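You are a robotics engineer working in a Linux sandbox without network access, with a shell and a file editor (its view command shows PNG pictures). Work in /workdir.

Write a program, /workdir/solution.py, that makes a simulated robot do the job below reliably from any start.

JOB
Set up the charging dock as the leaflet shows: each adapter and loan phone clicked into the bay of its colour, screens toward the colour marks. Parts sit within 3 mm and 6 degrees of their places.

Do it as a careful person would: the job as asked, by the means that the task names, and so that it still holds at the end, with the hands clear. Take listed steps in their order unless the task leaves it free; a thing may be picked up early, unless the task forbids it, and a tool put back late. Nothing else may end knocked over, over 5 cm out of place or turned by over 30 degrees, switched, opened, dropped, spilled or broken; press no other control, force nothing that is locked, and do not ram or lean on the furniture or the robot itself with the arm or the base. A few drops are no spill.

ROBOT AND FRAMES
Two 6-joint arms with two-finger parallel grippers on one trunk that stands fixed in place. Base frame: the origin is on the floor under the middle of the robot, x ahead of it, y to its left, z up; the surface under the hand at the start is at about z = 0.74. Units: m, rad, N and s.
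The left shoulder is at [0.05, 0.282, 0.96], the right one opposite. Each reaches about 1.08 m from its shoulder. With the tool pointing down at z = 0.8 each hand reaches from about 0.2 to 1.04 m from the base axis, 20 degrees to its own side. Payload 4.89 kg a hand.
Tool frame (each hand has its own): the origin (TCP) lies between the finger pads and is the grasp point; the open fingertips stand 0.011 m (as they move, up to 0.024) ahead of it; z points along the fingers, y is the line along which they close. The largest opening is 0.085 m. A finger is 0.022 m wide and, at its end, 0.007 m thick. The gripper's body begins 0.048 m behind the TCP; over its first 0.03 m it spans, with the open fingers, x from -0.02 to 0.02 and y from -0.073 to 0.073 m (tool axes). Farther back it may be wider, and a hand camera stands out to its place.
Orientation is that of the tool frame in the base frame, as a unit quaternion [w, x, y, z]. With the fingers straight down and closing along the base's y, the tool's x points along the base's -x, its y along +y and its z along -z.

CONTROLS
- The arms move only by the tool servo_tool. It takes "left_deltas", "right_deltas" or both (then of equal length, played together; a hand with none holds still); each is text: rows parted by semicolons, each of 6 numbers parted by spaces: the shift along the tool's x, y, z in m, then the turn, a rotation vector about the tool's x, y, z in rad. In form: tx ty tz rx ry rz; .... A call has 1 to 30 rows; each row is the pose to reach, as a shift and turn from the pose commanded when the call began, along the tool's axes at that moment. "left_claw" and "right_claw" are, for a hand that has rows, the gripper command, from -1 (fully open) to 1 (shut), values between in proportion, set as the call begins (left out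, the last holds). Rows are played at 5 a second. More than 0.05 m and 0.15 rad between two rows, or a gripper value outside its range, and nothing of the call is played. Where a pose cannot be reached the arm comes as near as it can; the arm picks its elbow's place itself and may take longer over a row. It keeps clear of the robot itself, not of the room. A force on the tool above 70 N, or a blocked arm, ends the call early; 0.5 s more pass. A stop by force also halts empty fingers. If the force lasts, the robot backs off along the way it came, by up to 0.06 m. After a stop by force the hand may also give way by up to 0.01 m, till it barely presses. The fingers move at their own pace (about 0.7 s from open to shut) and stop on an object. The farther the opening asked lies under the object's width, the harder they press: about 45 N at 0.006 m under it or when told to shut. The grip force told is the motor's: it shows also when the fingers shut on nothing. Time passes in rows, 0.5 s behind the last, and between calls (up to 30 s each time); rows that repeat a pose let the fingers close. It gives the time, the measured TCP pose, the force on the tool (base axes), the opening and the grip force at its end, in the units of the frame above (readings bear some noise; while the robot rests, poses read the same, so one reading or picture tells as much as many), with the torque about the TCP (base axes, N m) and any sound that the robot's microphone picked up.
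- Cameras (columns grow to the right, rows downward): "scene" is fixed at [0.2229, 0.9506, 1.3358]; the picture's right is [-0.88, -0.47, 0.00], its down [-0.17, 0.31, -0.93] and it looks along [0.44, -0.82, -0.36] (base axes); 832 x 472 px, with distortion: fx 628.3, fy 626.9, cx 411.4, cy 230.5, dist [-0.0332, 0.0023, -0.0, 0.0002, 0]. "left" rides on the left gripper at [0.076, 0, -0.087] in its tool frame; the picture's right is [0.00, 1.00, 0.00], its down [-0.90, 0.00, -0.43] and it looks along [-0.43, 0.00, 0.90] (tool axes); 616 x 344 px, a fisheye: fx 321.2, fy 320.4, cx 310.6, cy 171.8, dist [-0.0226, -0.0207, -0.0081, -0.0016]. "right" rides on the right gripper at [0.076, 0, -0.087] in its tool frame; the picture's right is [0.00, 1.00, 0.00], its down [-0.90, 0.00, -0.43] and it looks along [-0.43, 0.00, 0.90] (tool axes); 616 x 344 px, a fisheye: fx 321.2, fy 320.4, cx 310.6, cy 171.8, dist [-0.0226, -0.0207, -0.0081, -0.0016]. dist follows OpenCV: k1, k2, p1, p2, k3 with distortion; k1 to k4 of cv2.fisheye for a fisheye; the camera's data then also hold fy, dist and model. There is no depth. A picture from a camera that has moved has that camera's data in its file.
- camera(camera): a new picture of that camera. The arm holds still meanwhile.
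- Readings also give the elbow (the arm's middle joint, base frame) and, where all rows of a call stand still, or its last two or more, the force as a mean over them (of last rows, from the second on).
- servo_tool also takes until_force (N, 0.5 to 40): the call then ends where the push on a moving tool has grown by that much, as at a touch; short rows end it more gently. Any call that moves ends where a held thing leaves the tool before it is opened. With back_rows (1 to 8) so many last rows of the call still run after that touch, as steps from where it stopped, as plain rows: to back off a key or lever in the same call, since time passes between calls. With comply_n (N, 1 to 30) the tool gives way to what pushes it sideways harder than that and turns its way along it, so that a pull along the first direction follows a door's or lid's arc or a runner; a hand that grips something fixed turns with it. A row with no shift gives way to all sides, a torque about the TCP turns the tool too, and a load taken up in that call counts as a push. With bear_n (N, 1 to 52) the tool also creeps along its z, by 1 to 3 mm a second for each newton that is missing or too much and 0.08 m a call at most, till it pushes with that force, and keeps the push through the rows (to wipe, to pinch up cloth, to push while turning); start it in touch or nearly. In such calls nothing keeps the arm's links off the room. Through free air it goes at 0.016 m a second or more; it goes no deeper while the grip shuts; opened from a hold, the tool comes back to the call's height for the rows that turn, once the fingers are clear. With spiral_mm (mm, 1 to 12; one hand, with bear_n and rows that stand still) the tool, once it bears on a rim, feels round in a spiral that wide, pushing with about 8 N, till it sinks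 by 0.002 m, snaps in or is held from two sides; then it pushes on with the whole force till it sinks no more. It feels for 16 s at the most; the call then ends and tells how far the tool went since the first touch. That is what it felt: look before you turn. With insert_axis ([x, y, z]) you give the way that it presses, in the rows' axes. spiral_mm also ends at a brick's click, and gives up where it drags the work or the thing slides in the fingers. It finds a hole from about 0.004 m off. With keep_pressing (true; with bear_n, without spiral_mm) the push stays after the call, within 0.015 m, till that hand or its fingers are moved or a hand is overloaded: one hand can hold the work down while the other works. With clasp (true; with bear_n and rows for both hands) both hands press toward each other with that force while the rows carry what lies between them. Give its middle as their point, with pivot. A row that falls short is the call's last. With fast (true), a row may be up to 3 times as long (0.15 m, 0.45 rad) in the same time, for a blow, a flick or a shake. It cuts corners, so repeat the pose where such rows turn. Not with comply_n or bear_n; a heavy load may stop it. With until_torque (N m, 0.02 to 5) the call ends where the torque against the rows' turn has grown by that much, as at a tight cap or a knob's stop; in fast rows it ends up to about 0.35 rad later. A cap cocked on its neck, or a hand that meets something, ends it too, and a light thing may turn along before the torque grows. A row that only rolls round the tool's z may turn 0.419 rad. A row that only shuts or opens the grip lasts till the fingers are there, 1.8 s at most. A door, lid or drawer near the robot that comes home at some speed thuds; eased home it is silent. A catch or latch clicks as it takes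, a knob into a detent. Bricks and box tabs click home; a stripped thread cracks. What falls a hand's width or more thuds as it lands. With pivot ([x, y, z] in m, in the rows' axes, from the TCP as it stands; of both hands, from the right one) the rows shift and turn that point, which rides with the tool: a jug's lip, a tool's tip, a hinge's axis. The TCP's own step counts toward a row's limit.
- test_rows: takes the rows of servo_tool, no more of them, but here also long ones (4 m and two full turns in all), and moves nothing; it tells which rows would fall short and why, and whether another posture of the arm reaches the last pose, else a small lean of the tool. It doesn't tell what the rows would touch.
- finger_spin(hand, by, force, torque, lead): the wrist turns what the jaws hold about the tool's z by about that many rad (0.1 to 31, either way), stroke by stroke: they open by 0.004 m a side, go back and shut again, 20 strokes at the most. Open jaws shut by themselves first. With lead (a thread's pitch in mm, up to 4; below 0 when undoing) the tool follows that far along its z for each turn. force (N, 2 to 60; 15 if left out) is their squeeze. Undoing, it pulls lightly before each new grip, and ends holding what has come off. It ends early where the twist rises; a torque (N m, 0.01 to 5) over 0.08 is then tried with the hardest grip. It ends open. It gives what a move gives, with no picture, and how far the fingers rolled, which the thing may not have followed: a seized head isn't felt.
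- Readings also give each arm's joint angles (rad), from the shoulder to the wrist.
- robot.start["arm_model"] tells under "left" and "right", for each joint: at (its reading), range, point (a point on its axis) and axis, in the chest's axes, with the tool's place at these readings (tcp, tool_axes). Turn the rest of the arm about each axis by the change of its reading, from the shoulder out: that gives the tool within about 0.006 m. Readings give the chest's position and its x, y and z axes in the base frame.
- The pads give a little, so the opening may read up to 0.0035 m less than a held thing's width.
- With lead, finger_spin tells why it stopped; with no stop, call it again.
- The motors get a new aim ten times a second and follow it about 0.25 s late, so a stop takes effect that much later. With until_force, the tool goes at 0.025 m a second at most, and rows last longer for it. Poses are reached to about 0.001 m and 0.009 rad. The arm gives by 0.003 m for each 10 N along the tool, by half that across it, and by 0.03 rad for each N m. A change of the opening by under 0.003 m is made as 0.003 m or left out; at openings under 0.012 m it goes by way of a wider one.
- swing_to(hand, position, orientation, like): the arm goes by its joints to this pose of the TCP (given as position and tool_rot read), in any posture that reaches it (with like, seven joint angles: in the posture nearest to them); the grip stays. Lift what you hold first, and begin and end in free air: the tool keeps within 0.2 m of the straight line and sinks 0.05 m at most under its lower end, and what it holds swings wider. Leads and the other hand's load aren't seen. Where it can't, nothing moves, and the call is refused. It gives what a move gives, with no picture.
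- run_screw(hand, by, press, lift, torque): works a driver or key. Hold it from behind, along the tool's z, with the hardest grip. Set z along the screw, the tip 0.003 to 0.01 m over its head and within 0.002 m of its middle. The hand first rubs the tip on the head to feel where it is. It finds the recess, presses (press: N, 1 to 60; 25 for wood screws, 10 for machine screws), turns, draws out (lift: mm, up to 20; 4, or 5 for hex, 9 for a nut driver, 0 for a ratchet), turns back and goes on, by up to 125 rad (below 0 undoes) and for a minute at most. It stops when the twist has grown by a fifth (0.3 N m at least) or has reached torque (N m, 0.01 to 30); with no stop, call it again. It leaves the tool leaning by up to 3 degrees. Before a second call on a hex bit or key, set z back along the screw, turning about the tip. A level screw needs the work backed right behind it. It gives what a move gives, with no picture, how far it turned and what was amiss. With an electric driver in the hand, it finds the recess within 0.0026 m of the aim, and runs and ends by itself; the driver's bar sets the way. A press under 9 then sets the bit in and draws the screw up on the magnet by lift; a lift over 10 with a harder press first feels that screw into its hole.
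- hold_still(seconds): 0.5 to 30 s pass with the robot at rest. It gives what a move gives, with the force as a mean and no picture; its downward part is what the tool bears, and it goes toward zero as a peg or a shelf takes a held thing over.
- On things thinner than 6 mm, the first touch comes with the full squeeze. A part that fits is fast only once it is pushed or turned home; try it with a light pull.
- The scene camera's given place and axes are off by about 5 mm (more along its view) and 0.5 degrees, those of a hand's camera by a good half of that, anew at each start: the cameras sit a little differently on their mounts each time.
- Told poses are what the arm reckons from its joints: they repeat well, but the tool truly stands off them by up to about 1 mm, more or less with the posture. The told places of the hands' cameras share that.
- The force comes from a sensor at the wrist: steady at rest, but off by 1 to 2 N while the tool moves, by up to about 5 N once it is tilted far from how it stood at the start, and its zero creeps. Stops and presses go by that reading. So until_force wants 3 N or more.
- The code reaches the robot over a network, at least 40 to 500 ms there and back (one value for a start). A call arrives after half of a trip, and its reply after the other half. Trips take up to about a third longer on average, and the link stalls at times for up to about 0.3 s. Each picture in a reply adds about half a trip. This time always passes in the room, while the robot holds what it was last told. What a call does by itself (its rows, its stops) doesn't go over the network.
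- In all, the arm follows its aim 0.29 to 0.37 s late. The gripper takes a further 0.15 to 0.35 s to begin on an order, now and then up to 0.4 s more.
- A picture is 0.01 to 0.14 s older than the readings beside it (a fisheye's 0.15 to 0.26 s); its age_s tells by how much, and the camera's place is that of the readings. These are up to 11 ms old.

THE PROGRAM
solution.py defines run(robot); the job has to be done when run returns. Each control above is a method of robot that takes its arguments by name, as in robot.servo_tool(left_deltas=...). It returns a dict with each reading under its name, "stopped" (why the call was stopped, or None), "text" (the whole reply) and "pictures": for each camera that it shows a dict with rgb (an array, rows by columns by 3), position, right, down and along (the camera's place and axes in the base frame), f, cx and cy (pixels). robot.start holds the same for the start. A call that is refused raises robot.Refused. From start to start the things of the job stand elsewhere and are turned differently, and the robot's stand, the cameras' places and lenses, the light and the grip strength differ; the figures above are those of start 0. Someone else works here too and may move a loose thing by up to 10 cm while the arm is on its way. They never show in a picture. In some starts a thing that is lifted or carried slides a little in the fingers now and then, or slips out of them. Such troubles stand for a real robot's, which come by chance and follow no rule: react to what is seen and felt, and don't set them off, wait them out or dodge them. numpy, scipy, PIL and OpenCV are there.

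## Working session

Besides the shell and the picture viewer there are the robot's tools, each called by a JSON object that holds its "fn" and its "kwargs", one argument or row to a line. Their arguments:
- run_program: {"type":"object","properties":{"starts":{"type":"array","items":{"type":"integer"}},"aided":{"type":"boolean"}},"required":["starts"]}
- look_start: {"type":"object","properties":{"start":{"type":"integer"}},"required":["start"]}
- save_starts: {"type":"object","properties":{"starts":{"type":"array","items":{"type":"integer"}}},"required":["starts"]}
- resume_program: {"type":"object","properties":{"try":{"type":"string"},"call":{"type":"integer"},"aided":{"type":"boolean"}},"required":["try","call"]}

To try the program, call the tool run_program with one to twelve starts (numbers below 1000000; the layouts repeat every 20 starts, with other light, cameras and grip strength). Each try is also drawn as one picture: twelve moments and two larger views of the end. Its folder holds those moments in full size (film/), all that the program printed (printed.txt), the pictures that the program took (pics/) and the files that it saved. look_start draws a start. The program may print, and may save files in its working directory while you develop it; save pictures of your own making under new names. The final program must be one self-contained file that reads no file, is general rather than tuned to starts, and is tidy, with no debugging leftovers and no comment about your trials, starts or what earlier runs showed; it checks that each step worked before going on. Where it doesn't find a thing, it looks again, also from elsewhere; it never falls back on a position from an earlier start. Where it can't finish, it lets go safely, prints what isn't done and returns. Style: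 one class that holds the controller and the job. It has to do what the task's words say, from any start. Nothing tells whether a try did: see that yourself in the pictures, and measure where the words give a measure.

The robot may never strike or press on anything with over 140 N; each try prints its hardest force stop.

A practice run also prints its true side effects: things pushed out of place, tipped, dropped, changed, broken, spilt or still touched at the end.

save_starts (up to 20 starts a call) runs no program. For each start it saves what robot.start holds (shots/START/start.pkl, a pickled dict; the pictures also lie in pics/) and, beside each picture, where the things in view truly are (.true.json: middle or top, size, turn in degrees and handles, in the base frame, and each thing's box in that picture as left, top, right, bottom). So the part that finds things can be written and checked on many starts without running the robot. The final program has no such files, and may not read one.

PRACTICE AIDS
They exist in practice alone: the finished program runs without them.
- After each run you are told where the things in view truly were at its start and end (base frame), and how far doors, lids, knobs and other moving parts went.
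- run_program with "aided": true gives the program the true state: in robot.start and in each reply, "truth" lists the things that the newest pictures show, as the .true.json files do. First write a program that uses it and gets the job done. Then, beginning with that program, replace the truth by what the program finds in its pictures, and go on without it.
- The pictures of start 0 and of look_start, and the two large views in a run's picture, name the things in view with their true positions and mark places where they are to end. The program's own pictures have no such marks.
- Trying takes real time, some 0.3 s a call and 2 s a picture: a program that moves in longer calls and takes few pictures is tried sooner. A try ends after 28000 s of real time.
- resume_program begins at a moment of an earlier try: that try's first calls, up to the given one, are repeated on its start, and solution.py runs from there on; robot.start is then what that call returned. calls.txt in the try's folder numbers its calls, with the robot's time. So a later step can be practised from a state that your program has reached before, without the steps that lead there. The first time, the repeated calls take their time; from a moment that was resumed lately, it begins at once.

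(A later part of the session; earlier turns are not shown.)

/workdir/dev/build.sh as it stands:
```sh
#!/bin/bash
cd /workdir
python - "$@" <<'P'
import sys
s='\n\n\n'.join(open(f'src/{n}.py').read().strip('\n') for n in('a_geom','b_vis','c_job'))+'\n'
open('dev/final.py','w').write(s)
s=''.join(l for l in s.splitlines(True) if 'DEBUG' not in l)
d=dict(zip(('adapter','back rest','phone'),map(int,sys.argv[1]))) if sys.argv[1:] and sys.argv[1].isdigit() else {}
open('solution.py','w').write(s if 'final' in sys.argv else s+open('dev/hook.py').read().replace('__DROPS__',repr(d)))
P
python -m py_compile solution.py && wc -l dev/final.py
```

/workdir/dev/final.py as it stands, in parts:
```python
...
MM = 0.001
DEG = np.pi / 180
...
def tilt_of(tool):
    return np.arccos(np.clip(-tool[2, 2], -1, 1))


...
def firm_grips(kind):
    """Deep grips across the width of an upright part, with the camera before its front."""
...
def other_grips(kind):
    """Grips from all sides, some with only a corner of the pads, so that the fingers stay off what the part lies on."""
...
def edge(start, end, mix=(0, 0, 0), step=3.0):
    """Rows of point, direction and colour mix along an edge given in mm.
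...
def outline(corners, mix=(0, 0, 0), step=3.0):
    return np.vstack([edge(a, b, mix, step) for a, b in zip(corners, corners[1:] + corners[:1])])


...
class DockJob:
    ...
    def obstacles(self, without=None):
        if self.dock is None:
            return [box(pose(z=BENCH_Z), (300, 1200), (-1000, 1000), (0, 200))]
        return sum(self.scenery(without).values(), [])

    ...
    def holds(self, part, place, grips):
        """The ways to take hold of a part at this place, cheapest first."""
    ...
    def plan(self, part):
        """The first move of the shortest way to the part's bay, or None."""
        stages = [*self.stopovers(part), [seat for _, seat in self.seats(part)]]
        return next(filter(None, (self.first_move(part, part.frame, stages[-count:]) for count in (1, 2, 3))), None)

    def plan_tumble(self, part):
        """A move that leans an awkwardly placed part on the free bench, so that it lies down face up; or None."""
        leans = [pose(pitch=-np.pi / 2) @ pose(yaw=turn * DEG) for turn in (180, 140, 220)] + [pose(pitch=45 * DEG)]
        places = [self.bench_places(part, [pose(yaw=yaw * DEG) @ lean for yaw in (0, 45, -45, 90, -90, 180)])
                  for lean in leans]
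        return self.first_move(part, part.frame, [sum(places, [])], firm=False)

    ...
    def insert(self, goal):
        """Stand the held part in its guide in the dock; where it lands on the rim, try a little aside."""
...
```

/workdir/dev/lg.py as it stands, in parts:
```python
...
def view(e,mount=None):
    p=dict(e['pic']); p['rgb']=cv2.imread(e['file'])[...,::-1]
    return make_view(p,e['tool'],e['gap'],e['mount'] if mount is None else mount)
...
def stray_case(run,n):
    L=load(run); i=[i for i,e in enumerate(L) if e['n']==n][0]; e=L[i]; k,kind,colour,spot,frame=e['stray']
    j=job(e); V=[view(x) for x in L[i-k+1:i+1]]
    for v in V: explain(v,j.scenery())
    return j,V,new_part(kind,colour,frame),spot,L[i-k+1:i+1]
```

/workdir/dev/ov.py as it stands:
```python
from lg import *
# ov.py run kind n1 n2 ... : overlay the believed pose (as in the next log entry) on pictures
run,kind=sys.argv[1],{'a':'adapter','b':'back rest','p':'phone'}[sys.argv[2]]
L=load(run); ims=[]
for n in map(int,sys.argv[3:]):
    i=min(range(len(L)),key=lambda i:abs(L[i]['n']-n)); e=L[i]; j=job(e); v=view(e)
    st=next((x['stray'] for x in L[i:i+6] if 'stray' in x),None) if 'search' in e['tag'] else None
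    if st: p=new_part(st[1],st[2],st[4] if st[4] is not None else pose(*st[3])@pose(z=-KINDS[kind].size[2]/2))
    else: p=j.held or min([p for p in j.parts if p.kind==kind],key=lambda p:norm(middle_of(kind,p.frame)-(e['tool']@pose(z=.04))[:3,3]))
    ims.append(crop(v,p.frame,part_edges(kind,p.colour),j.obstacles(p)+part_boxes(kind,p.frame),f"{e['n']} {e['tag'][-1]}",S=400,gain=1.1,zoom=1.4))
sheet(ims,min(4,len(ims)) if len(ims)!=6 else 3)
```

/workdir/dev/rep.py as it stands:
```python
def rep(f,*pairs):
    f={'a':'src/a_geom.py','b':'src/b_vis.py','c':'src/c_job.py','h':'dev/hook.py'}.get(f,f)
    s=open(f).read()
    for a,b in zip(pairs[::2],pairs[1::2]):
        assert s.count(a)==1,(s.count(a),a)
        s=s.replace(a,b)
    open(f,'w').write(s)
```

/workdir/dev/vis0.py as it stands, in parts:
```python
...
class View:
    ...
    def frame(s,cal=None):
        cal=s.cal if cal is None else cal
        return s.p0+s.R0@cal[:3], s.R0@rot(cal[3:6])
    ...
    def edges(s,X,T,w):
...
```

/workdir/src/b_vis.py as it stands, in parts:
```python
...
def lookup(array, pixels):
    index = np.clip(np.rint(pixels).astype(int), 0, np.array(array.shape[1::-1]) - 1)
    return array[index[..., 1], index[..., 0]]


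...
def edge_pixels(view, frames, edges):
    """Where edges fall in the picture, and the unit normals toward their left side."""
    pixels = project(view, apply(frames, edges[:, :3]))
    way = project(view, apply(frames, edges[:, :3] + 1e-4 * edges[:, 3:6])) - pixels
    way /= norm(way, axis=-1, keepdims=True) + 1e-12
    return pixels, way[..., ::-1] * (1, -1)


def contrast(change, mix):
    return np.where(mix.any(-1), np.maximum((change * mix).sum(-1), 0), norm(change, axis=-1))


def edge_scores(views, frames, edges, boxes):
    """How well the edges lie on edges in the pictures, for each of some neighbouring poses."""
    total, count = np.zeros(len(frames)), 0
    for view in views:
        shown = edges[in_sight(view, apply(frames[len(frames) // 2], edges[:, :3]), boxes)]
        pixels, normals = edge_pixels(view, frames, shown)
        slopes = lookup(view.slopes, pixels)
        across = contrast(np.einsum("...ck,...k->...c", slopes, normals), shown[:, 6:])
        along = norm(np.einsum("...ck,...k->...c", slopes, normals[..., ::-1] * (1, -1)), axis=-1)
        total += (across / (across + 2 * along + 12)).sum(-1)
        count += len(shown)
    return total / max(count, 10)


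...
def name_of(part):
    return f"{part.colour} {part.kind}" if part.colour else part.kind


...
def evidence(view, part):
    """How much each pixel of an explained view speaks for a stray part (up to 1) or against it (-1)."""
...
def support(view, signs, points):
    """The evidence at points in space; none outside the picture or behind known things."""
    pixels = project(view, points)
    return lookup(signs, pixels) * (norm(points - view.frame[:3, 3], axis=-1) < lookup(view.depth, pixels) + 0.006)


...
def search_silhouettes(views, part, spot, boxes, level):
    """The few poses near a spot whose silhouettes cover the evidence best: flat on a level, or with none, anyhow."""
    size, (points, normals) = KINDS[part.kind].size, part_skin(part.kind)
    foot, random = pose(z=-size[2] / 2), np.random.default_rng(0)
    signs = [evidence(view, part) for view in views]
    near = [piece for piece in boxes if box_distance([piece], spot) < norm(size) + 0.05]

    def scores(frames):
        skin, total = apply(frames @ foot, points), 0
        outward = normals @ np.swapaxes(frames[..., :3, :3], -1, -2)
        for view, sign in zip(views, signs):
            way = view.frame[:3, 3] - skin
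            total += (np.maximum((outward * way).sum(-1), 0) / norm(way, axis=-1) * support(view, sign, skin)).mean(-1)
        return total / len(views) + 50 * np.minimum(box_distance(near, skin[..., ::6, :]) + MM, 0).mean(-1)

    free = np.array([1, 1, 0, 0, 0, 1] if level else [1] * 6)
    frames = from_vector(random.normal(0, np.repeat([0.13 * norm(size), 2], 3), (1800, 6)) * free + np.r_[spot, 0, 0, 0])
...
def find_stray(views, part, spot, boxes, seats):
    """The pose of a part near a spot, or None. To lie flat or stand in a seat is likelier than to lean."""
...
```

```bash
cd /workdir && cp src/b_vis.py dev/b_vis_pre.py && python - <<'P'
import sys; sys.path.insert(0,'dev')
from rep import rep
rep('b','''def edge_scores(views''','''def edge_strength(view, slopes, frames, edges):
    """From 0 to 1, how plainly the picture has each edge."""
    pixels, normals = edge_pixels(view, frames, edges)
    slopes = lookup(slopes, pixels)
    across = contrast(np.einsum("...ck,...k->...c", slopes, normals), edges[:, 6:])
    along = norm(np.einsum("...ck,...k->...c", slopes, normals[..., ::-1] * (1, -1)), axis=-1)
    return across / (across + 2 * along + 12)


def edge_scores(views''','''        pixels, normals = edge_pixels(view, frames, shown)
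        slopes = lookup(view.slopes, pixels)
        across = contrast(np.einsum("...ck,...k->...c", slopes, normals), shown[:, 6:])
        along = norm(np.einsum("...ck,...k->...c", slopes, normals[..., ::-1] * (1, -1)), axis=-1)
        total += (across / (across + 2 * along + 12)).sum(-1)
''','''        total += edge_strength(view, view.slopes, frames, shown).sum(-1)
''','''    signs = [evidence(view, part) for view in views]
    near =''','''    rim = outline([size / MM * (0, y, z) / 2 for y, z in ((-1, -1), (1, -1), (1, 1), (-1, 1))], step=size[1] / MM / 5)
    clues = [(view, evidence(view, part), 2 * cv2.blur(view.slopes.reshape(*view.depth.shape, 6), (5, 5))
              .reshape(view.slopes.shape)) for view in views]
    near =''','''        for view, sign in zip(views, signs):
''','''        for view, sign, slopes in clues:
''','''support(view, sign, skin)).mean(-1)
''','''support(view, sign, skin)).mean(-1)
            if part.kind != "adapter":
                total += 0.3 * edge_strength(view, slopes, frames, rim).mean(-1)
''')
P
dev/build.sh 211; (OMP_NUM_THREADS=1 python dev/t20.py ap 015 016 > /tmp/a.txt 2>&1 &) ; OMP_NUM_THREADS=1 python dev/t20.py b 015 016; sleep 15; cat /tmp/a.txt
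```

```text
1424 dev/final.py
015_start2 420 back rest [ 0.2 -0.7  0.7] tilt 90/90 yaw -131/-131 q 0.73 shade 0.78 10s
015_start2 520 back rest [-0.5  0.3  0.6] tilt 2/1 yaw 90/90 q 0.77 shade 0.79 11s
016_start1 399 back rest [-0.3  0.2  0.5] tilt 90/90 yaw -83/-83 q 0.76 shade 0.78 10s
016_start10 390 back rest [-0.5 -0.6  0.6] tilt 90/90 yaw -36/-36 q 0.70 shade 0.76 10s
016_start11 413 back rest [ 0.8 -0.2  0.8] tilt 90/90 yaw -87/-87 q 0.82 shade 0.89 11s
016_start11 471 back rest [0.5 0.6 0.7] tilt 90/90 yaw 125/124 q 0.73 shade 0.85 11s
016_start11 550 back rest [0.3 0.4 0.9] tilt 79/79 yaw -91/-91 q 0.71 shade 0.49 11s
016_start11 622 back rest [0.6 0.6 0.6] tilt 90/90 yaw 180/179 q 0.70 shade 0.48 11s
016_start13 705 back rest [-1.   1.1  0.7] tilt 90/90 yaw -85/-86 q 0.74 shade 0.59 11s
016_start3 374 back rest [-0.3 -1.3  0.6] tilt 90/90 yaw 2/2 q 0.75 shade 0.80 10s
016_start3 492 back rest [-0.7 -0.5  0.2] tilt 100/99 yaw 91/90 q 0.72 shade 0.43 11s
016_start6 463 back rest [-0.2  1.1  0.3] tilt 90/90 yaw 33/-147 q 0.78 shade 0.99 12s
016_start6 560 back rest [-1.3  2.5 -0.2] tilt 114/114 yaw 91/91 q 0.70 shade 0.88 11s
016_start6 636 back rest [-0.8  1.4  0.6] tilt 90/90 yaw -55/-55 q 0.79 shade 0.78 11s
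016_start1 102 green adapter [-0.1  0.3 -0.1] tilt 90/90 yaw -145/-145 q 0.69 5s
016_start1 240 green adapter [-0.7 -0.2 -1.2] tilt 0/1 yaw -90/89 q 0.70 5s
016_start1 327 green adapter [-0.5  0.1 -0.1] tilt 0/0 yaw -159/-159 q 0.90 4s
016_start1 638 red phone [-0.1  0.3 -1. ] tilt 90/90 yaw -14/-14 q 0.74 13s
016_start10 133 white adapter [-0.4 -0.4 -1.3] tilt 0/0 yaw 90/-90 q 0.81 4s
016_start10 173 green adapter [-0.5 -0.4  0. ] tilt 0/0 yaw 130/131 q 0.69 5s
016_start10 213 green adapter [-0.5 -1.   0. ] tilt 90/90 yaw 37/-133 q 0.80 4s
016_start10 620 green phone [ 0.2 -1.   0.2] tilt 90/90 yaw 85/2 q 0.62 11s
016_start11 112 red adapter [ 0.1  0.6 -0.1] tilt 0/0 yaw -126/55 q 0.78 5s
016_start11 153 white adapter [ 0.6  0.6 -0.1] tilt 0/0 yaw -87/93 q 0.83 4s
016_start11 193 white adapter [0.4 0.4 0. ] tilt 90/90 yaw -30/-176 q 0.83 4s
016_start11 837 yellow phone [ 0.9  0.2 -0.2] tilt 90/90 yaw 60/60 q 0.81 12s
016_start13 109 yellow adapter [-0.4  1.  -0.7] tilt 90/86 yaw 79/79 q 0.74 5s
016_start13 226 yellow adapter [-0.8  0.7 -0. ] tilt 90/90 yaw 112/113 q 0.69 5s
016_start13 880 red phone [-0.2  0.7  0.4] tilt 90/90 yaw -91/-91 q 0.89 12s
016_start13 1011 red phone [-0.6  0.7  0.1] tilt 82/82 yaw -85/-85 q 0.82 13s
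016_start3 168 white adapter [-0.3 -0.6 -0. ] tilt 0/0 yaw -120/-120 q 0.89 5s
016_start3 208 green adapter [-0.  -1.1 -0. ] tilt 90/90 yaw -99/-99 q 0.85 5s
016_start3 1188 red phone [-0.  -0.4  0.9] tilt 92/92 yaw 170/170 q 0.88 13s
016_start6 104 yellow adapter [-0.9  2.3 -0. ] tilt 90/90 yaw -121/58 q 0.74 4s
016_start6 164 yellow adapter [-0.6  1.9 -0.1] tilt 0/0 yaw 89/88 q 0.85 5s
016_start6 220 red adapter [-0.7  2.   0. ] tilt 0/0 yaw -84/95 q 0.85 5s
016_start6 266 red adapter [-0.5  2.3 -0.1] tilt 0/0 yaw -90/-90 q 0.76 5s
016_start6 931 yellow phone [-0.6  2.5 -0.4] tilt 90/90 yaw 39/38 q 0.83 12s
```

```bash
cd /workdir && cat > dev/t22.py <<'P'
from lg import *
def show(j,p,r,t):
    if not r: print('  NOPLAN',name_of(p),'%.1fs'%t); return
    h,g=r; G=inv(j.dock)@g; print('  ',name_of(p),h.hand,'w %.0f gap %.0f area %.0f cost %.2f tilts %.0f %.0f'%(h.width/MM,h.gap/MM,h.area,h.cost,tilt_of(p.frame@h.grasp)/DEG,tilt_of(g@h.grasp)/DEG),G[:3,3]*1000,G[:3,0],G[:3,2],'%.1fs'%t)
for run,n in zip(sys.argv[1::2],map(int,sys.argv[2::2])):
    j,V,p,spot,es=stray_case(run,n); print(run,n)
    if p.frame is None: p.frame=find_stray(V,p,spot,j.obstacles(),[])
    j.parts.append(p)
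    t=time.time(); r=j.plan(p); show(j,p,r,time.time()-t)
    print('  holds',len(j.holds(p,p.frame,firm_grips(p.kind)+other_grips(p.kind))))
    t=time.time(); r=j.plan_tumble(p); show(j,p,r,time.time()-t)
P
python dev/t22.py 016_start1 638 016_start10 620 016_start3 492; python dev/ov.py 016_start1 p 634 638; cp dev/a.png dev/b.png; python dev/ov.py 016_start10 p 612 616; python -c "
import cv2,numpy as np
cv2.imwrite('dev/a.png',np.hstack([cv2.imread('dev/b.png'),cv2.imread('dev/a.png')]))"
```

```text
016_start1 638
  NOPLAN red phone 0.2s
  holds 0
  NOPLAN red phone 0.2s
016_start10 620
  NOPLAN green phone 0.1s
  holds 0
  NOPLAN green phone 0.2s
016_start3 492
   back rest right w 48 gap 60 area 8 cost 9.21 tilts 54 45 [38. 44.  0.] [ 1. -0. -0.] [ 0. -0.  1.] 1.2s
  holds 91
   back rest right w 48 gap 60 area 59 cost 4.47 tilts 9 0 [-62.     0.   -12.01] [-0. -0. -1.] [-1. -0.  0.] 1.1s
```

View /workdir/dev/a.png

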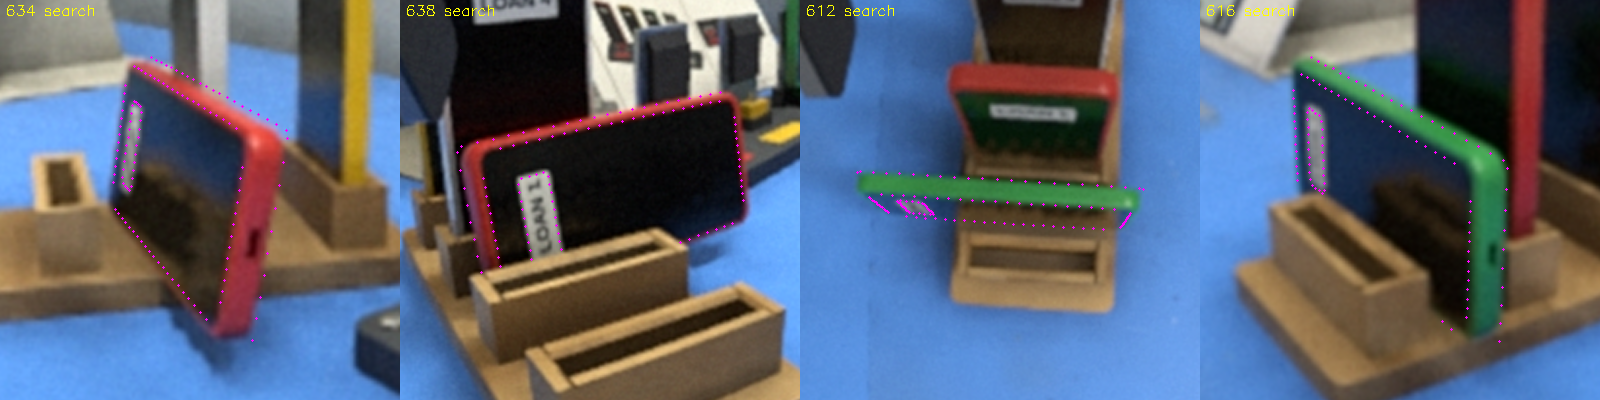

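```bash
cd /workdir && sed -i 's/    j.parts.append(p)/    j.parts=[q for q in j.parts if not (q.racked and q.kind==p.kind)]+[p]/' dev/t22.py && python dev/t22.py 016_start1 638 016_start10 620; grep -n "^60[0-3]\|^ *60[0-3]" runs/016_start1/calls.txt | cut -c1-100
```

```text
016_start1 638
  NOPLAN red phone 0.2s
  holds 0
  NOPLAN red phone 0.2s
016_start10 620
  NOPLAN green phone 0.1s
  holds 0
  NOPLAN green phone 0.2s
600:600 1008.9 s servo_tool
601:601 1009.0 s camera
602:602 1011.7 s servo_tool
603:603 1013.2 s servo_tool
```

```bash
cd /workdir && wc -l src/*.py dev/*.py && cat src/a_geom.py
```

```text
   476 src/a_geom.py
   404 src/b_vis.py
   542 src/c_job.py
   395 dev/b_vis_pre.py
    54 dev/base.py
     9 dev/cal.py
    46 dev/cal0.py
    29 dev/cls.py
  1424 dev/final.py
    32 dev/fitm.py
    11 dev/held.py
    92 dev/hook.py
    13 dev/lay.py
    46 dev/lg.py
    54 dev/meas.py
    20 dev/meas2.py
    24 dev/meas3.py
    11 dev/mont.py
    11 dev/ov.py
     7 dev/rep.py
    11 dev/show.py
    34 dev/t1.py
    22 dev/t10.py
    13 dev/t11.py
    29 dev/t12.py
    17 dev/t13.py
    29 dev/t14.py
    11 dev/t15.py
    11 dev/t16.py
    14 dev/t17.py
    14 dev/t18.py
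    23 dev/t19.py
    11 dev/t2.py
    17 dev/t20.py
    14 dev/t21.py
    11 dev/t22.py
    27 dev/t3.py
    25 dev/t4.py
    13 dev/t5.py
    26 dev/t6.py
     8 dev/t7.py
     7 dev/t8.py
    11 dev/t9.py
    47 dev/vis0.py
  4145 total
"""Set up the charging dock in the leaflet's order: adapters, back rests, loan phones.

Poses are 4x4 matrices in the base frame. A part's frame lies in the middle of its
foot, with x toward its back, y along its width and z up. The dock's frame lies on
its top, in the middle of the row of colour marks, with the same axes.
"""
from collections import Counter
from contextlib import suppress
from functools import cache
from itertools import product
from types import SimpleNamespace

import cv2
import numpy as np
from numpy.linalg import inv, norm
from scipy.optimize import least_squares
from scipy.spatial.transform import Rotation

MM = 0.001
DEG = np.pi / 180
SIDES = {"left": 1, "right": -1}
OTHER = {"left": "right", "right": "left"}
DOWN = np.diag([-1.0, 1.0, -1.0, 1.0])

ARM_BASE = np.array([0.06, 0.42, 0.96])
UPPER_ARM, FOREARM, ARM_OFFSET, WRIST, HAND = 0.425, 0.392, 0.134, 0.1, 0.242
WIDEST = 0.085
LIFT = 0.045
RELEASE = 0.008
NUDGES = ((0, 0), (-1.2, 0), (1.2, 0), (0, 1.5), (0, -1.5), (-2.4, 0), (2.4, 0), (0, 3), (0, -3))
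MOST_MOVES, MOST_SETBACKS = 30, 5

BENCH_Z = 0.74
BENCH_HALF = 0.43
DOCK_HEIGHT = 0.014
BAY_PITCH = 0.088
HOLDER_FLOOR = 0.012
HOLDER_SLOTS = (-0.072, -0.024, 0.024, 0.072)
REST_LEAN = -0.9 * DEG
LEAFLET_LEAN = 30 * DEG
GOOD_FIT, FAIR_FIT = 0.5, 0.33

# How far a fit may shift a part (x, y, z in mm) and turn it (about x, y, z in degrees).
ANYHOW = (4, 4, 4, 8, 8, 8)
STANDING = (3, 3, 0.1, 0.05, 0.05, 6)
FIXED = (2, 2, 0.5, 0.1, 0.1, 0.3)
GRIPPED = (0.3, 0.3, 0.05, 0.15, 0.05, 0.3)
SLID = (1.2, 1, 3, 0.3, 5, 0.5)
GUIDED = (0.5, 0.5, 2, 0.1, 0.3, 1)

# The mix of red, green and blue in which each colour stands out against black.
COLOURS = {"red": (1.2, 0.0, -0.2), "yellow": (0.8, 0.6, -0.2),
           "green": (0.0, 1.6, -0.5), "white": (1.0, 0.4, 0.0)}

# seat: the foot's place in its bay; entry: how far over the seat the guide begins;
# hover: where, ahead of the seat and over it, the part is clear of all that stands in the bay;
# push: the force that sets it into the guide, short of the click.
KINDS = {
    "adapter": SimpleNamespace(size=np.array([10, 26, 17.3]) * MM, seat=(0.0255, 0.0),
                               entry=0.0093, hover=(0, 0.034), push=12, clicks=True),
    "back rest": SimpleNamespace(size=np.array([4, 48, 76]) * MM, seat=(0.038, 0.0),
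                                 entry=0.0133, hover=(0, 0.040), push=8, clicks=False),
    "phone": SimpleNamespace(size=np.array([9, 58, 124]) * MM, seat=(0.0255, 0.0175),
                             entry=0.0065, hover=(-0.02, 0.025), push=7, clicks=True),
}


# ---------------------------------------------------------------- geometry

def pose(x=0.0, y=0.0, z=0.0, yaw=0.0, pitch=0.0, roll=0.0):
    result = np.eye(4)
    result[:3, :3] = Rotation.from_euler("ZYX", [yaw, pitch, roll]).as_matrix()
    result[:3, 3] = x, y, z
    return result


def from_vector(vector):
    """Poses from rows of shift and rotation vector."""
    rows = np.reshape(vector, (-1, 6))
    result = np.tile(np.eye(4), (len(rows), 1, 1))
    result[:, :3, :3] = Rotation.from_rotvec(rows[:, 3:]).as_matrix()
    result[:, :3, 3] = rows[:, :3]
    return result.reshape(*np.shape(vector)[:-1], 4, 4)


def to_vector(frame):
    return np.r_[frame[:3, 3], Rotation.from_matrix(frame[:3, :3]).as_rotvec()]


def shifted(frame, x=0.0, y=0.0, z=0.0):
    result = frame.copy()
    result[:3, 3] += x, y, z
    return result


def upright(tool, point):
    """A frame at a point, with its y along the line on which the fingers close and its z as steep as that allows."""
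    result, y = pose(*point), tool[:3, 1]
    x = np.array([y[1], -y[0], 0]) / np.hypot(y[0], y[1])
    result[:3, :3] = np.c_[x, y, np.cross(x, y)]
    return result


def raised(tool, height):
    """A tool pose moved up, the way that the fingers slide off what is between them."""
    return shifted(tool, *upright(tool, np.zeros(3))[:3, 2] * height)


def tilt_of(tool):
    return np.arccos(np.clip(-tool[2, 2], -1, 1))


def apply(frame, points):
    return np.asarray(points) @ np.swapaxes(frame[..., :3, :3], -1, -2) + frame[..., None, :3, 3]


def apart(first, second):
    """Distance and angle between two poses."""
    vector = to_vector(inv(first) @ second)
    return norm(vector[:3]), norm(vector[3:])


def span(reach, step):
    return np.arange(-round(reach / step), round(reach / step) + 1) * step


def offsets(x=(0,), y=(0,), z=(0,), roll=(0,), pitch=(0,), yaw=(0,)):
    return from_vector(list(product(x, y, z, roll, pitch, yaw)))


def box(frame, xs, ys, zs):
    """A box from its limits in mm, as the pose of its middle and its half sizes."""
    limits = np.array([xs, ys, zs], float) * MM
    middle = shifted(np.eye(4), *limits.mean(1))
    return frame @ middle, np.abs(limits[:, 1] - limits[:, 0]) / 2


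def box_distance(boxes, points):
    """Distance of each point from the nearest box, below zero inside one."""
    frames, halves = map(np.array, zip(*boxes))
    out = abs((points.reshape(-1, 3) - frames[:, None, :3, 3]) @ frames[:, :3, :3]) - halves[:, None]
    return (norm(np.maximum(out, 0), axis=-1) + np.minimum(out.max(-1), 0)).min(0).reshape(points.shape[:-1])


def box_points(frame, half, counts):
    return apply(frame, list(product(*map(np.linspace, -half, half, counts))))


def first_hit(boxes, eye, ways, grow):
    """How many times its length each way from the eye goes before it meets a box."""
    result = np.full(len(ways), np.inf)
    for frame, half in boxes:
        start = (eye - frame[:3, 3]) @ frame[:3, :3]
        way = frame[:3, :3].T @ ways.T + 1e-12
        low, high = (-half - grow - start)[:, None] / way, (half + grow - start)[:, None] / way
        enter, leave = np.minimum(low, high).max(0), np.maximum(low, high).min(0)
        result = np.where((enter < leave) & (leave > 0), np.minimum(result, enter), result)
    return result


# ---------------------------------------------------------------- arms

def mirrored(hand, frames):
    """The right arm is the mirror image of the left one."""
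    flip = np.diag([1.0, SIDES[hand], 1.0, 1.0])
    return flip @ frames @ flip


def posture(hand, tool):
    """Swing, shoulder, elbow and the wrist's pitch, roll and turn for a tool pose."""
    tool = mirrored(hand, tool)
    x, y, z = tool[:3, 3] - HAND * tool[:3, 2] - ARM_BASE
    out = np.sqrt(max(x * x + y * y - ARM_OFFSET ** 2, 0))
    swing = np.arctan2(y, x) + np.arctan2(ARM_OFFSET, out)
    pitch, roll, turn = Rotation.from_matrix((pose(yaw=-swing) @ tool @ DOWN)[:3, :3]).as_euler("YXZ")
    out, z = out - WRIST * np.cos(pitch), z + WRIST * np.sin(pitch)
    elbow = np.arccos(np.clip((out * out + z * z - UPPER_ARM ** 2 - FOREARM ** 2) / (2 * UPPER_ARM * FOREARM), -1, 1))
    shoulder = np.arctan2(out, z) - np.arctan2(FOREARM * np.sin(elbow), UPPER_ARM + FOREARM * np.cos(elbow))
    return np.array([swing, shoulder, elbow, pitch, roll, turn])


def in_reach(angles, margin=0.0):
    _, _, elbow, pitch, roll, turn = abs(angles)
    return 0.22 + 3 * margin < elbow < 2.5 - margin and turn < 3.02 - margin and max(pitch, roll) < 1.3 - margin


def home(hand):
    return pose(0.42, 0.38 * SIDES[hand], 1.06) @ DOWN


@cache
def parked(hand):
    return box(home(hand), (-55, 160), (-80, 80), (-320, 25))


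def arm_shape(hand, postures):
    """For each posture, the tool's pose and points along the middle of the forearm and the wrist."""
    swing, shoulder, elbow, pitch, roll, turn = postures.T
    upright = np.array([0.0, 0.0, 1.0])
    outward = np.stack([np.cos(swing), np.sin(swing), 0 * swing], -1)

    def link(length, angle):
        return length * (np.sin(angle)[:, None] * outward + np.cos(angle)[:, None] * upright)

    joints = np.cumsum([ARM_BASE + link(UPPER_ARM, shoulder), link(FOREARM, shoulder + elbow),
                        ARM_OFFSET * np.cross(outward, upright), link(WRIST, pitch + 90 * DEG)], 0)
    turns = Rotation.from_euler("z", swing[:, None]) * Rotation.from_euler("YXZ", postures[:, 3:])
    tools = from_vector(np.c_[joints[-1], turns.as_rotvec()]) @ DOWN @ pose(z=HAND)
    joints = [*joints, joints[-1] + 0.06 * tools[:, :3, 2]]
    points = np.concatenate([np.linspace(a, b, 5, axis=1)[:, 1:] for a, b in zip(joints, joints[1:])], 1)
    return mirrored(hand, tools), points * (1, SIDES[hand], 1)


def stride(first, second):
    """About how far the hand's parts move between two poses."""
    distance, angle = apart(first, second)
    return max(distance, 0.3 * angle)


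def sweep(hand, first, last, step):
    """Evenly spaced postures from one to another, the tool moving by a step at the most."""
    tools = arm_shape(hand, np.linspace(first, last, 6))[0]
    count = int(5 * max(map(stride, tools, tools[1:])) / step) + 1
    return np.linspace(first, last, count + 1)[1:]


def ways_up(hand, tool):
    """Lists of postures that lead up from a tool pose, the shortest first."""
    start, over, shoulder = posture(hand, tool), posture(hand, shifted(tool, z=0.08)), np.eye(6)[1]
    ways = [[start]] + [[start, start - rise * shoulder] for rise in (0.06, 0.12, 0.2, 0.32, 0.5)]
    return ways + [[start, over, over - 0.2 * shoulder]] if in_reach(over) else ways


def clearance(hand, postures, spheres, boxes):
    """For each posture, how far the arm and the spheres on its tool stay from the boxes and the parked hand."""
    boxes = [*boxes, parked(OTHER[hand])]
    tools, arm = arm_shape(hand, postures)
    points = np.concatenate([apply(tools, spheres[:, :3]), arm], 1)
    return (box_distance(boxes, points) - np.r_[spheres[:, 3], np.full(arm.shape[1], 0.055)]).min(1)


def access(hand, tool, gap, boxes):
    """The cost of coming down to a tool pose; infinite where the hand can't."""
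    if tilt_of(tool) > 62 * DEG or abs(tool[2, 1]) > 0.75 or tool[2, 0] < -0.75:
        return np.inf
    postures = np.array([posture(hand, tool), posture(hand, raised(tool, LIFT))])
    if not all(in_reach(angles, 0.03) for angles in postures):
        return np.inf
    room = clearance(hand, np.linspace(*postures, 4), hand_spheres(gap), boxes)
    if room.min() < 0.001 or room[-1] < 0.007:
        return np.inf
    return (max(0, 0.004 - room.min()) / 0.002 + 3 * max(0, 0.6 - postures[:, 2].min())
            + 0.1 * abs(postures[0, 5]) + tilt_of(tool) / (30 * DEG) + 0.5 - SIDES[hand] * tool[1, 3])


def line(start, goal, step):
    count = max(1, int(np.ceil(stride(start, goal) / step)))
    return start @ from_vector(np.outer(np.arange(1, count + 1) / count, to_vector(inv(start) @ goal)))


def eye_pose(target, distance, yaw=0, pitch=25):
    """The tool's pose at which its camera looks at a point, so many degrees off the vertical."""
    sight = pose(*target, yaw * DEG, -pitch * DEG)
    return sight @ pose(z=distance, pitch=25.4 * DEG) @ DOWN @ pose(-0.076, 0, 0.087)


# ---------------------------------------------------------------- shapes

def part_boxes(kind, frame):
    depth, width, height = KINDS[kind].size / MM
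    boxes = [box(frame, (-depth / 2, depth / 2), (-width / 2, width / 2), (0, height))]
    if kind == "adapter":
        boxes.append(box(frame, (-1.3, 1.3), (-4.2, 4.2), (height, 24)))
    if kind == "back rest":
        boxes.append(box(frame, (-7, -2), (-18, 18), (34, 66)))
    return boxes


def part_points(kind, frame):
    return np.vstack([box_points(*piece, counts) for piece, counts in zip(part_boxes(kind, frame), ((2, 4, 7), (2, 2, 2)))])


def middle_of(kind, frame):
    return part_boxes(kind, frame)[0][0][:3, 3]


def misfit(kind, first, second):
    """How far a part's points lie apart between two poses."""
    return norm(part_points(kind, first) - part_points(kind, second), axis=1)


def set_on(kind, attitude, x, y, z):
    """The pose of a part in this attitude that rests on the level z with its middle over x, y."""
    middle = middle_of(kind, attitude)
    return shifted(attitude, x - middle[0], y - middle[1], z - part_points(kind, attitude)[:, 2].min())


def holder_boxes(frame):
    return [box(frame, (-95, 95), (-41, 41), (-12, 0))] + [
        box(frame @ pose(x), (-11, 11), (-34, 34), (0, 22)) for x in HOLDER_SLOTS]


def dock_boxes(dock):
    boxes = [box(dock, (-15, 69), (-186, 186), (-14, 0))]
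    for y in (np.arange(4) - 1.5) * BAY_PITCH / MM:
        boxes += [box(dock, (18.2, 32.8), (y - 15.3, y + 15.3), (0, 9)),
                  box(dock, (33.4, 42.6), (y - 26.6, y + 26.6), (0, 13))]
    return boxes


def leaflet_boxes(frame):
    return [box(frame @ pose(pitch=LEAFLET_LEAN), (-2, 20), (-214, 214), (0, 310)),
            box(frame, (0, 180), (-214, 214), (0, 6)), box(frame, (90, 180), (-214, 214), (0, 160))]


def room_boxes(dock):
    """The wall and the two neighbouring work places with their cards."""
    return [box(dock, (285, 400), (-1000, 1000), (-14, 1000)),
            box(dock, (-360, 400), (400, 1000), (-60, -17)),
            box(dock, (-360, 400), (-1000, -400), (-60, -17)),
            box(dock, (-360, 400), (470, 1000), (-14, 40)),
            box(dock, (-142, 20), (-1000, -440), (-14, 100)),
            box(dock, (10, 400), (-1000, -450), (-14, 400)),
            box(dock, (30, 400), (530, 1000), (-14, 300))]


def tip_length(gap):
    """How far the fingertips stand ahead of the TCP at this opening."""
    return 0.011 + 0.94 * (np.sqrt(0.05715 ** 2 - (gap / 2 - 0.0049) ** 2) - 0.043)


def finger_boxes(tool, gap):
    half, tip = gap / 2 / MM, tip_length(gap) / MM
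    boxes = [box(tool, (-21, 21), (-80, 80), (-100, -46))]
    for side in (1, -1):
        boxes += [box(tool, (-12, 12), (side * (half + 0.8), side * (half + 15)), (tip - 40, tip + 1)),
                  box(tool, (-21, 21), (side * (half - 2), side * (half + 38)), (-50, tip - 35))]
    return boxes


@cache
def hand_spheres(gap):
    """Rows of x, y, z and radius that cover the gripper and its camera, in the tool frame."""
    half, tip = gap / 2 / MM, tip_length(gap) / MM
    rows = [(0, 0, -105, 46), (0, 0, -135, 46), (0, 0, -170, 48), (82, 0, -100, 28), (55, 0, -112, 16)]
    for side in (1, -1):
        rows += [(x, side * (half + y), tip, 0) for x in (-11, -5.5, 0, 5.5, 11) for y in (0.5, 7)]
        rows += [(x, side * (half + 7), tip - z, 6.5) for x in (-5, 5) for z in (10, 18, 26, 34)]
        rows += [(x, side * (half + 9), tip - 46, 10) for x in (-11, 11)]
        rows += [(0, side * y, z, 13) for y, z in np.linspace((half + 23, tip - 48), (61, -80), 5)]
        rows.append((0, side * 28, -70, 24))
    return np.array(rows) * MM


def twins(kind, frame):
    """The poses in which a part looks the same: an adapter has no front."""
    return [frame, frame @ pose(yaw=np.pi)] if kind == "adapter" else [frame]


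def end_over_end(kind):
    return pose(z=KINDS[kind].size[2], roll=np.pi)


def squared(grasp, planned):
    """A grasp after the shutting fingers have centred and squared the part."""
    change = to_vector(planned @ inv(grasp))
    axis = planned[:3, 1]
    return inv(from_vector(np.r_[change[:3] - axis * (axis @ change[:3]), axis * (axis @ change[3:])])) @ planned


def grip(kind, yaw, tilt, x, z, cost):
    """A way to hold a part, with the middle of the fingertips at x, z (mm) in its frame turned by yaw."""
    size = KINDS[kind].size
    across, width = size[1::-1] if yaw % 180 else size[:2]
    tips = pose(x * MM, 0, z * MM, pitch=-tilt * DEG) @ DOWN
    side = apply(inv(tips), np.mgrid[-0.48:0.48:25j, 0:1, 0:1:125j].reshape(3, -1).T * (across, 0, size[2]))
    area = across * size[2] * np.mean((abs(side[:, 0]) < 0.011) & (side[:, 2] < 0)) / MM ** 2
    if ((abs(side[:, 0]) < 0.02) & (side[:, 2] < -0.038)).any():
        area = 0
    return SimpleNamespace(grasp=pose(yaw=yaw * DEG) @ tips @ pose(z=-tip_length(width)), width=width,
                           area=area, cost=cost)


@cache
def firm_grips(kind):
    """Deep grips across the width of an upright part, with the camera before its front."""
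    if kind == "adapter":
        return [grip(kind, yaw, *row) for yaw in (0, 180) for row in ((0, -6.5, 5.5, 0), (15, -1, 8.5, 1), (30, 2, 11, 1))]
    top = KINDS[kind].size[2] / MM
    return [grip(kind, 0, tilt, 11 * np.sin(tilt * DEG), top - 16 - 11 * np.cos(tilt * DEG), 0)
            for tilt in range(0, 61, 10)]


@cache
def other_grips(kind):
    """Grips from all sides, some with only a corner of the pads, so that the fingers stay off what the part lies on."""
    depth, width, height = KINDS[kind].size / MM
    grips = []
    for yaw, tilt in product(range(0, 360, 90), range(-165, 181, 15)):
        sin, cos = np.sin(tilt * DEG), np.cos(tilt * DEG)
        far_side = (width if yaw % 180 else depth) / 2
        xs = [np.sign(sin) * (far_side + over - 11 * abs(cos)) for over in (-1.2, 3.5, 9)] if tilt % 180 else (0, 8, -8)
        zs = [z + 11 * abs(sin) for z in (1.3, 4, 10)] if kind == "adapter" else (0.3 * height, 0.65 * height, height - 24)
        for x, z in product(xs, (height / 2, *zs)):
            way = grip(kind, yaw, tilt, x, z, 3 + abs(z - height / 2) / 30)
            way.cost += 40 / (way.area + 5)
            grips.append(way)
    return [way for way in grips if way.area > 6]


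def touches(kind):
    """Ways to set the tips of the nearly shut fingers on a part's top."""
    return [SimpleNamespace(width=0.009, cost=0, grasp=pose(0, 0, KINDS[kind].size[2], yaw, -tilt * DEG) @ DOWN
                            @ pose(-0.011 * (tilt > 0), 0, -tip_length(0.015)))
            for tilt in (0, 15, 30) for yaw in (0, np.pi)]


@cache
def part_skin(kind):
    """Points strewn over a part's surface, and their outward normals."""
    faces = [(frame, half, sign * np.eye(3)[axis], half.prod() / half[axis])
             for frame, half in part_boxes(kind, np.eye(4))[:2 if kind == "adapter" else 1]
             for axis, sign in product(range(3), (1, -1))]
    total, rows = sum(face[3] for face in faces), []
    for frame, half, normal, area in faces:
        spread = np.outer(np.arange(round(240 * area / total)) + len(rows), (0.8192, 0.671, 0.5497)) % 1 * 2 - 1
        rows += [np.r_[point, normal] for point in apply(frame, np.where(normal, normal, spread) * half)]
    return np.hsplit(np.array(rows), 2)


def edge(start, end, mix=(0, 0, 0), step=3.0):
    """Rows of point, direction and colour mix along an edge given in mm.

    With a mix, the picture must be brighter in it on the edge's left side.
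    """
    start, end = np.array(start, float), np.array(end, float)
    length = norm(end - start)
    way = (end - start) / length
    along = np.linspace(1.8, length - 1.8, max(2, round(length / step)))
    return np.array([np.r_[(start + way * a) * MM, way, mix] for a in along])


def outline(corners, mix=(0, 0, 0), step=3.0):
    return np.vstack([edge(a, b, mix, step) for a, b in zip(corners, corners[1:] + corners[:1])])


def mark_edges(bays):
    return np.vstack([outline([(-8, y / MM - 27, 0), (8, y / MM - 27, 0), (8, y / MM + 27, 0),
                               (-8, y / MM + 27, 0)], COLOURS[colour], 4) for colour, y in bays.items()])


@cache
def part_edges(kind, colour):
    if kind == "phone":
        case = -np.array(COLOURS[colour])
        return np.vstack([
            outline([(-4.5, 15, 96), (-4.5, -15, 96), (-4.5, -15, 108), (-4.5, 15, 108)], COLOURS["white"]),
            edge((-4.5, 20, 4), (-4.5, -20, 4), case), edge((-4.5, -26.5, 10), (-4.5, -26.5, 114), case, 5),
            edge((-4.5, -20, 120), (-4.5, 20, 120), case), edge((-4.5, 26.5, 114), (-4.5, 26.5, 10), case, 5),
            outline([(4.5, 4.4 * np.cos(a) - 16.5, 4.4 * np.sin(a) + 109.7) for a in np.arange(6) * 60 * DEG], case),
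            outline([(4.5, -29, 0), (4.5, 29, 0), (4.5, 29, 124), (4.5, -29, 124)], step=6)])
    x, y, z = KINDS[kind].size / MM / (2, 2, 1) - ((0.18, 0.25, 0) if kind == "adapter" else (0, 0, 0))
    corners = [(-x, -y), (x, -y), (x, y), (-x, y)]
    step = 2 if kind == "adapter" else 4
    edges = [outline([(*c, level) for c in corners], step=step) for level in (0.25, z)]
    edges += [edge((*c, 0), (*c, z), step=2 * step) for c in corners]
    if kind == "adapter":
        edges.append(outline([(-1.1, -4.2, 24), (1.1, -4.2, 24), (1.1, 4.2, 24), (-1.1, 4.2, 24)], step=2))
        edges += [edge((0, side, 17), (0, side, 25), step=1) for side in (-4.2, 4.2)]
    if kind == "back rest":
        dark = (-0.6, -0.6, -0.6)
        edges += [edge((-7, 18, 34), (-7, -18, 34), dark, 4), edge((-7, -18, 34), (-7, -18, 66), dark, 4),
                  edge((-2, -18, 73), (-2, 18, 73), step=4), edge((-7, 18, 66), (-7, 18, 34), dark, 4)]
    return np.vstack(edges)
```

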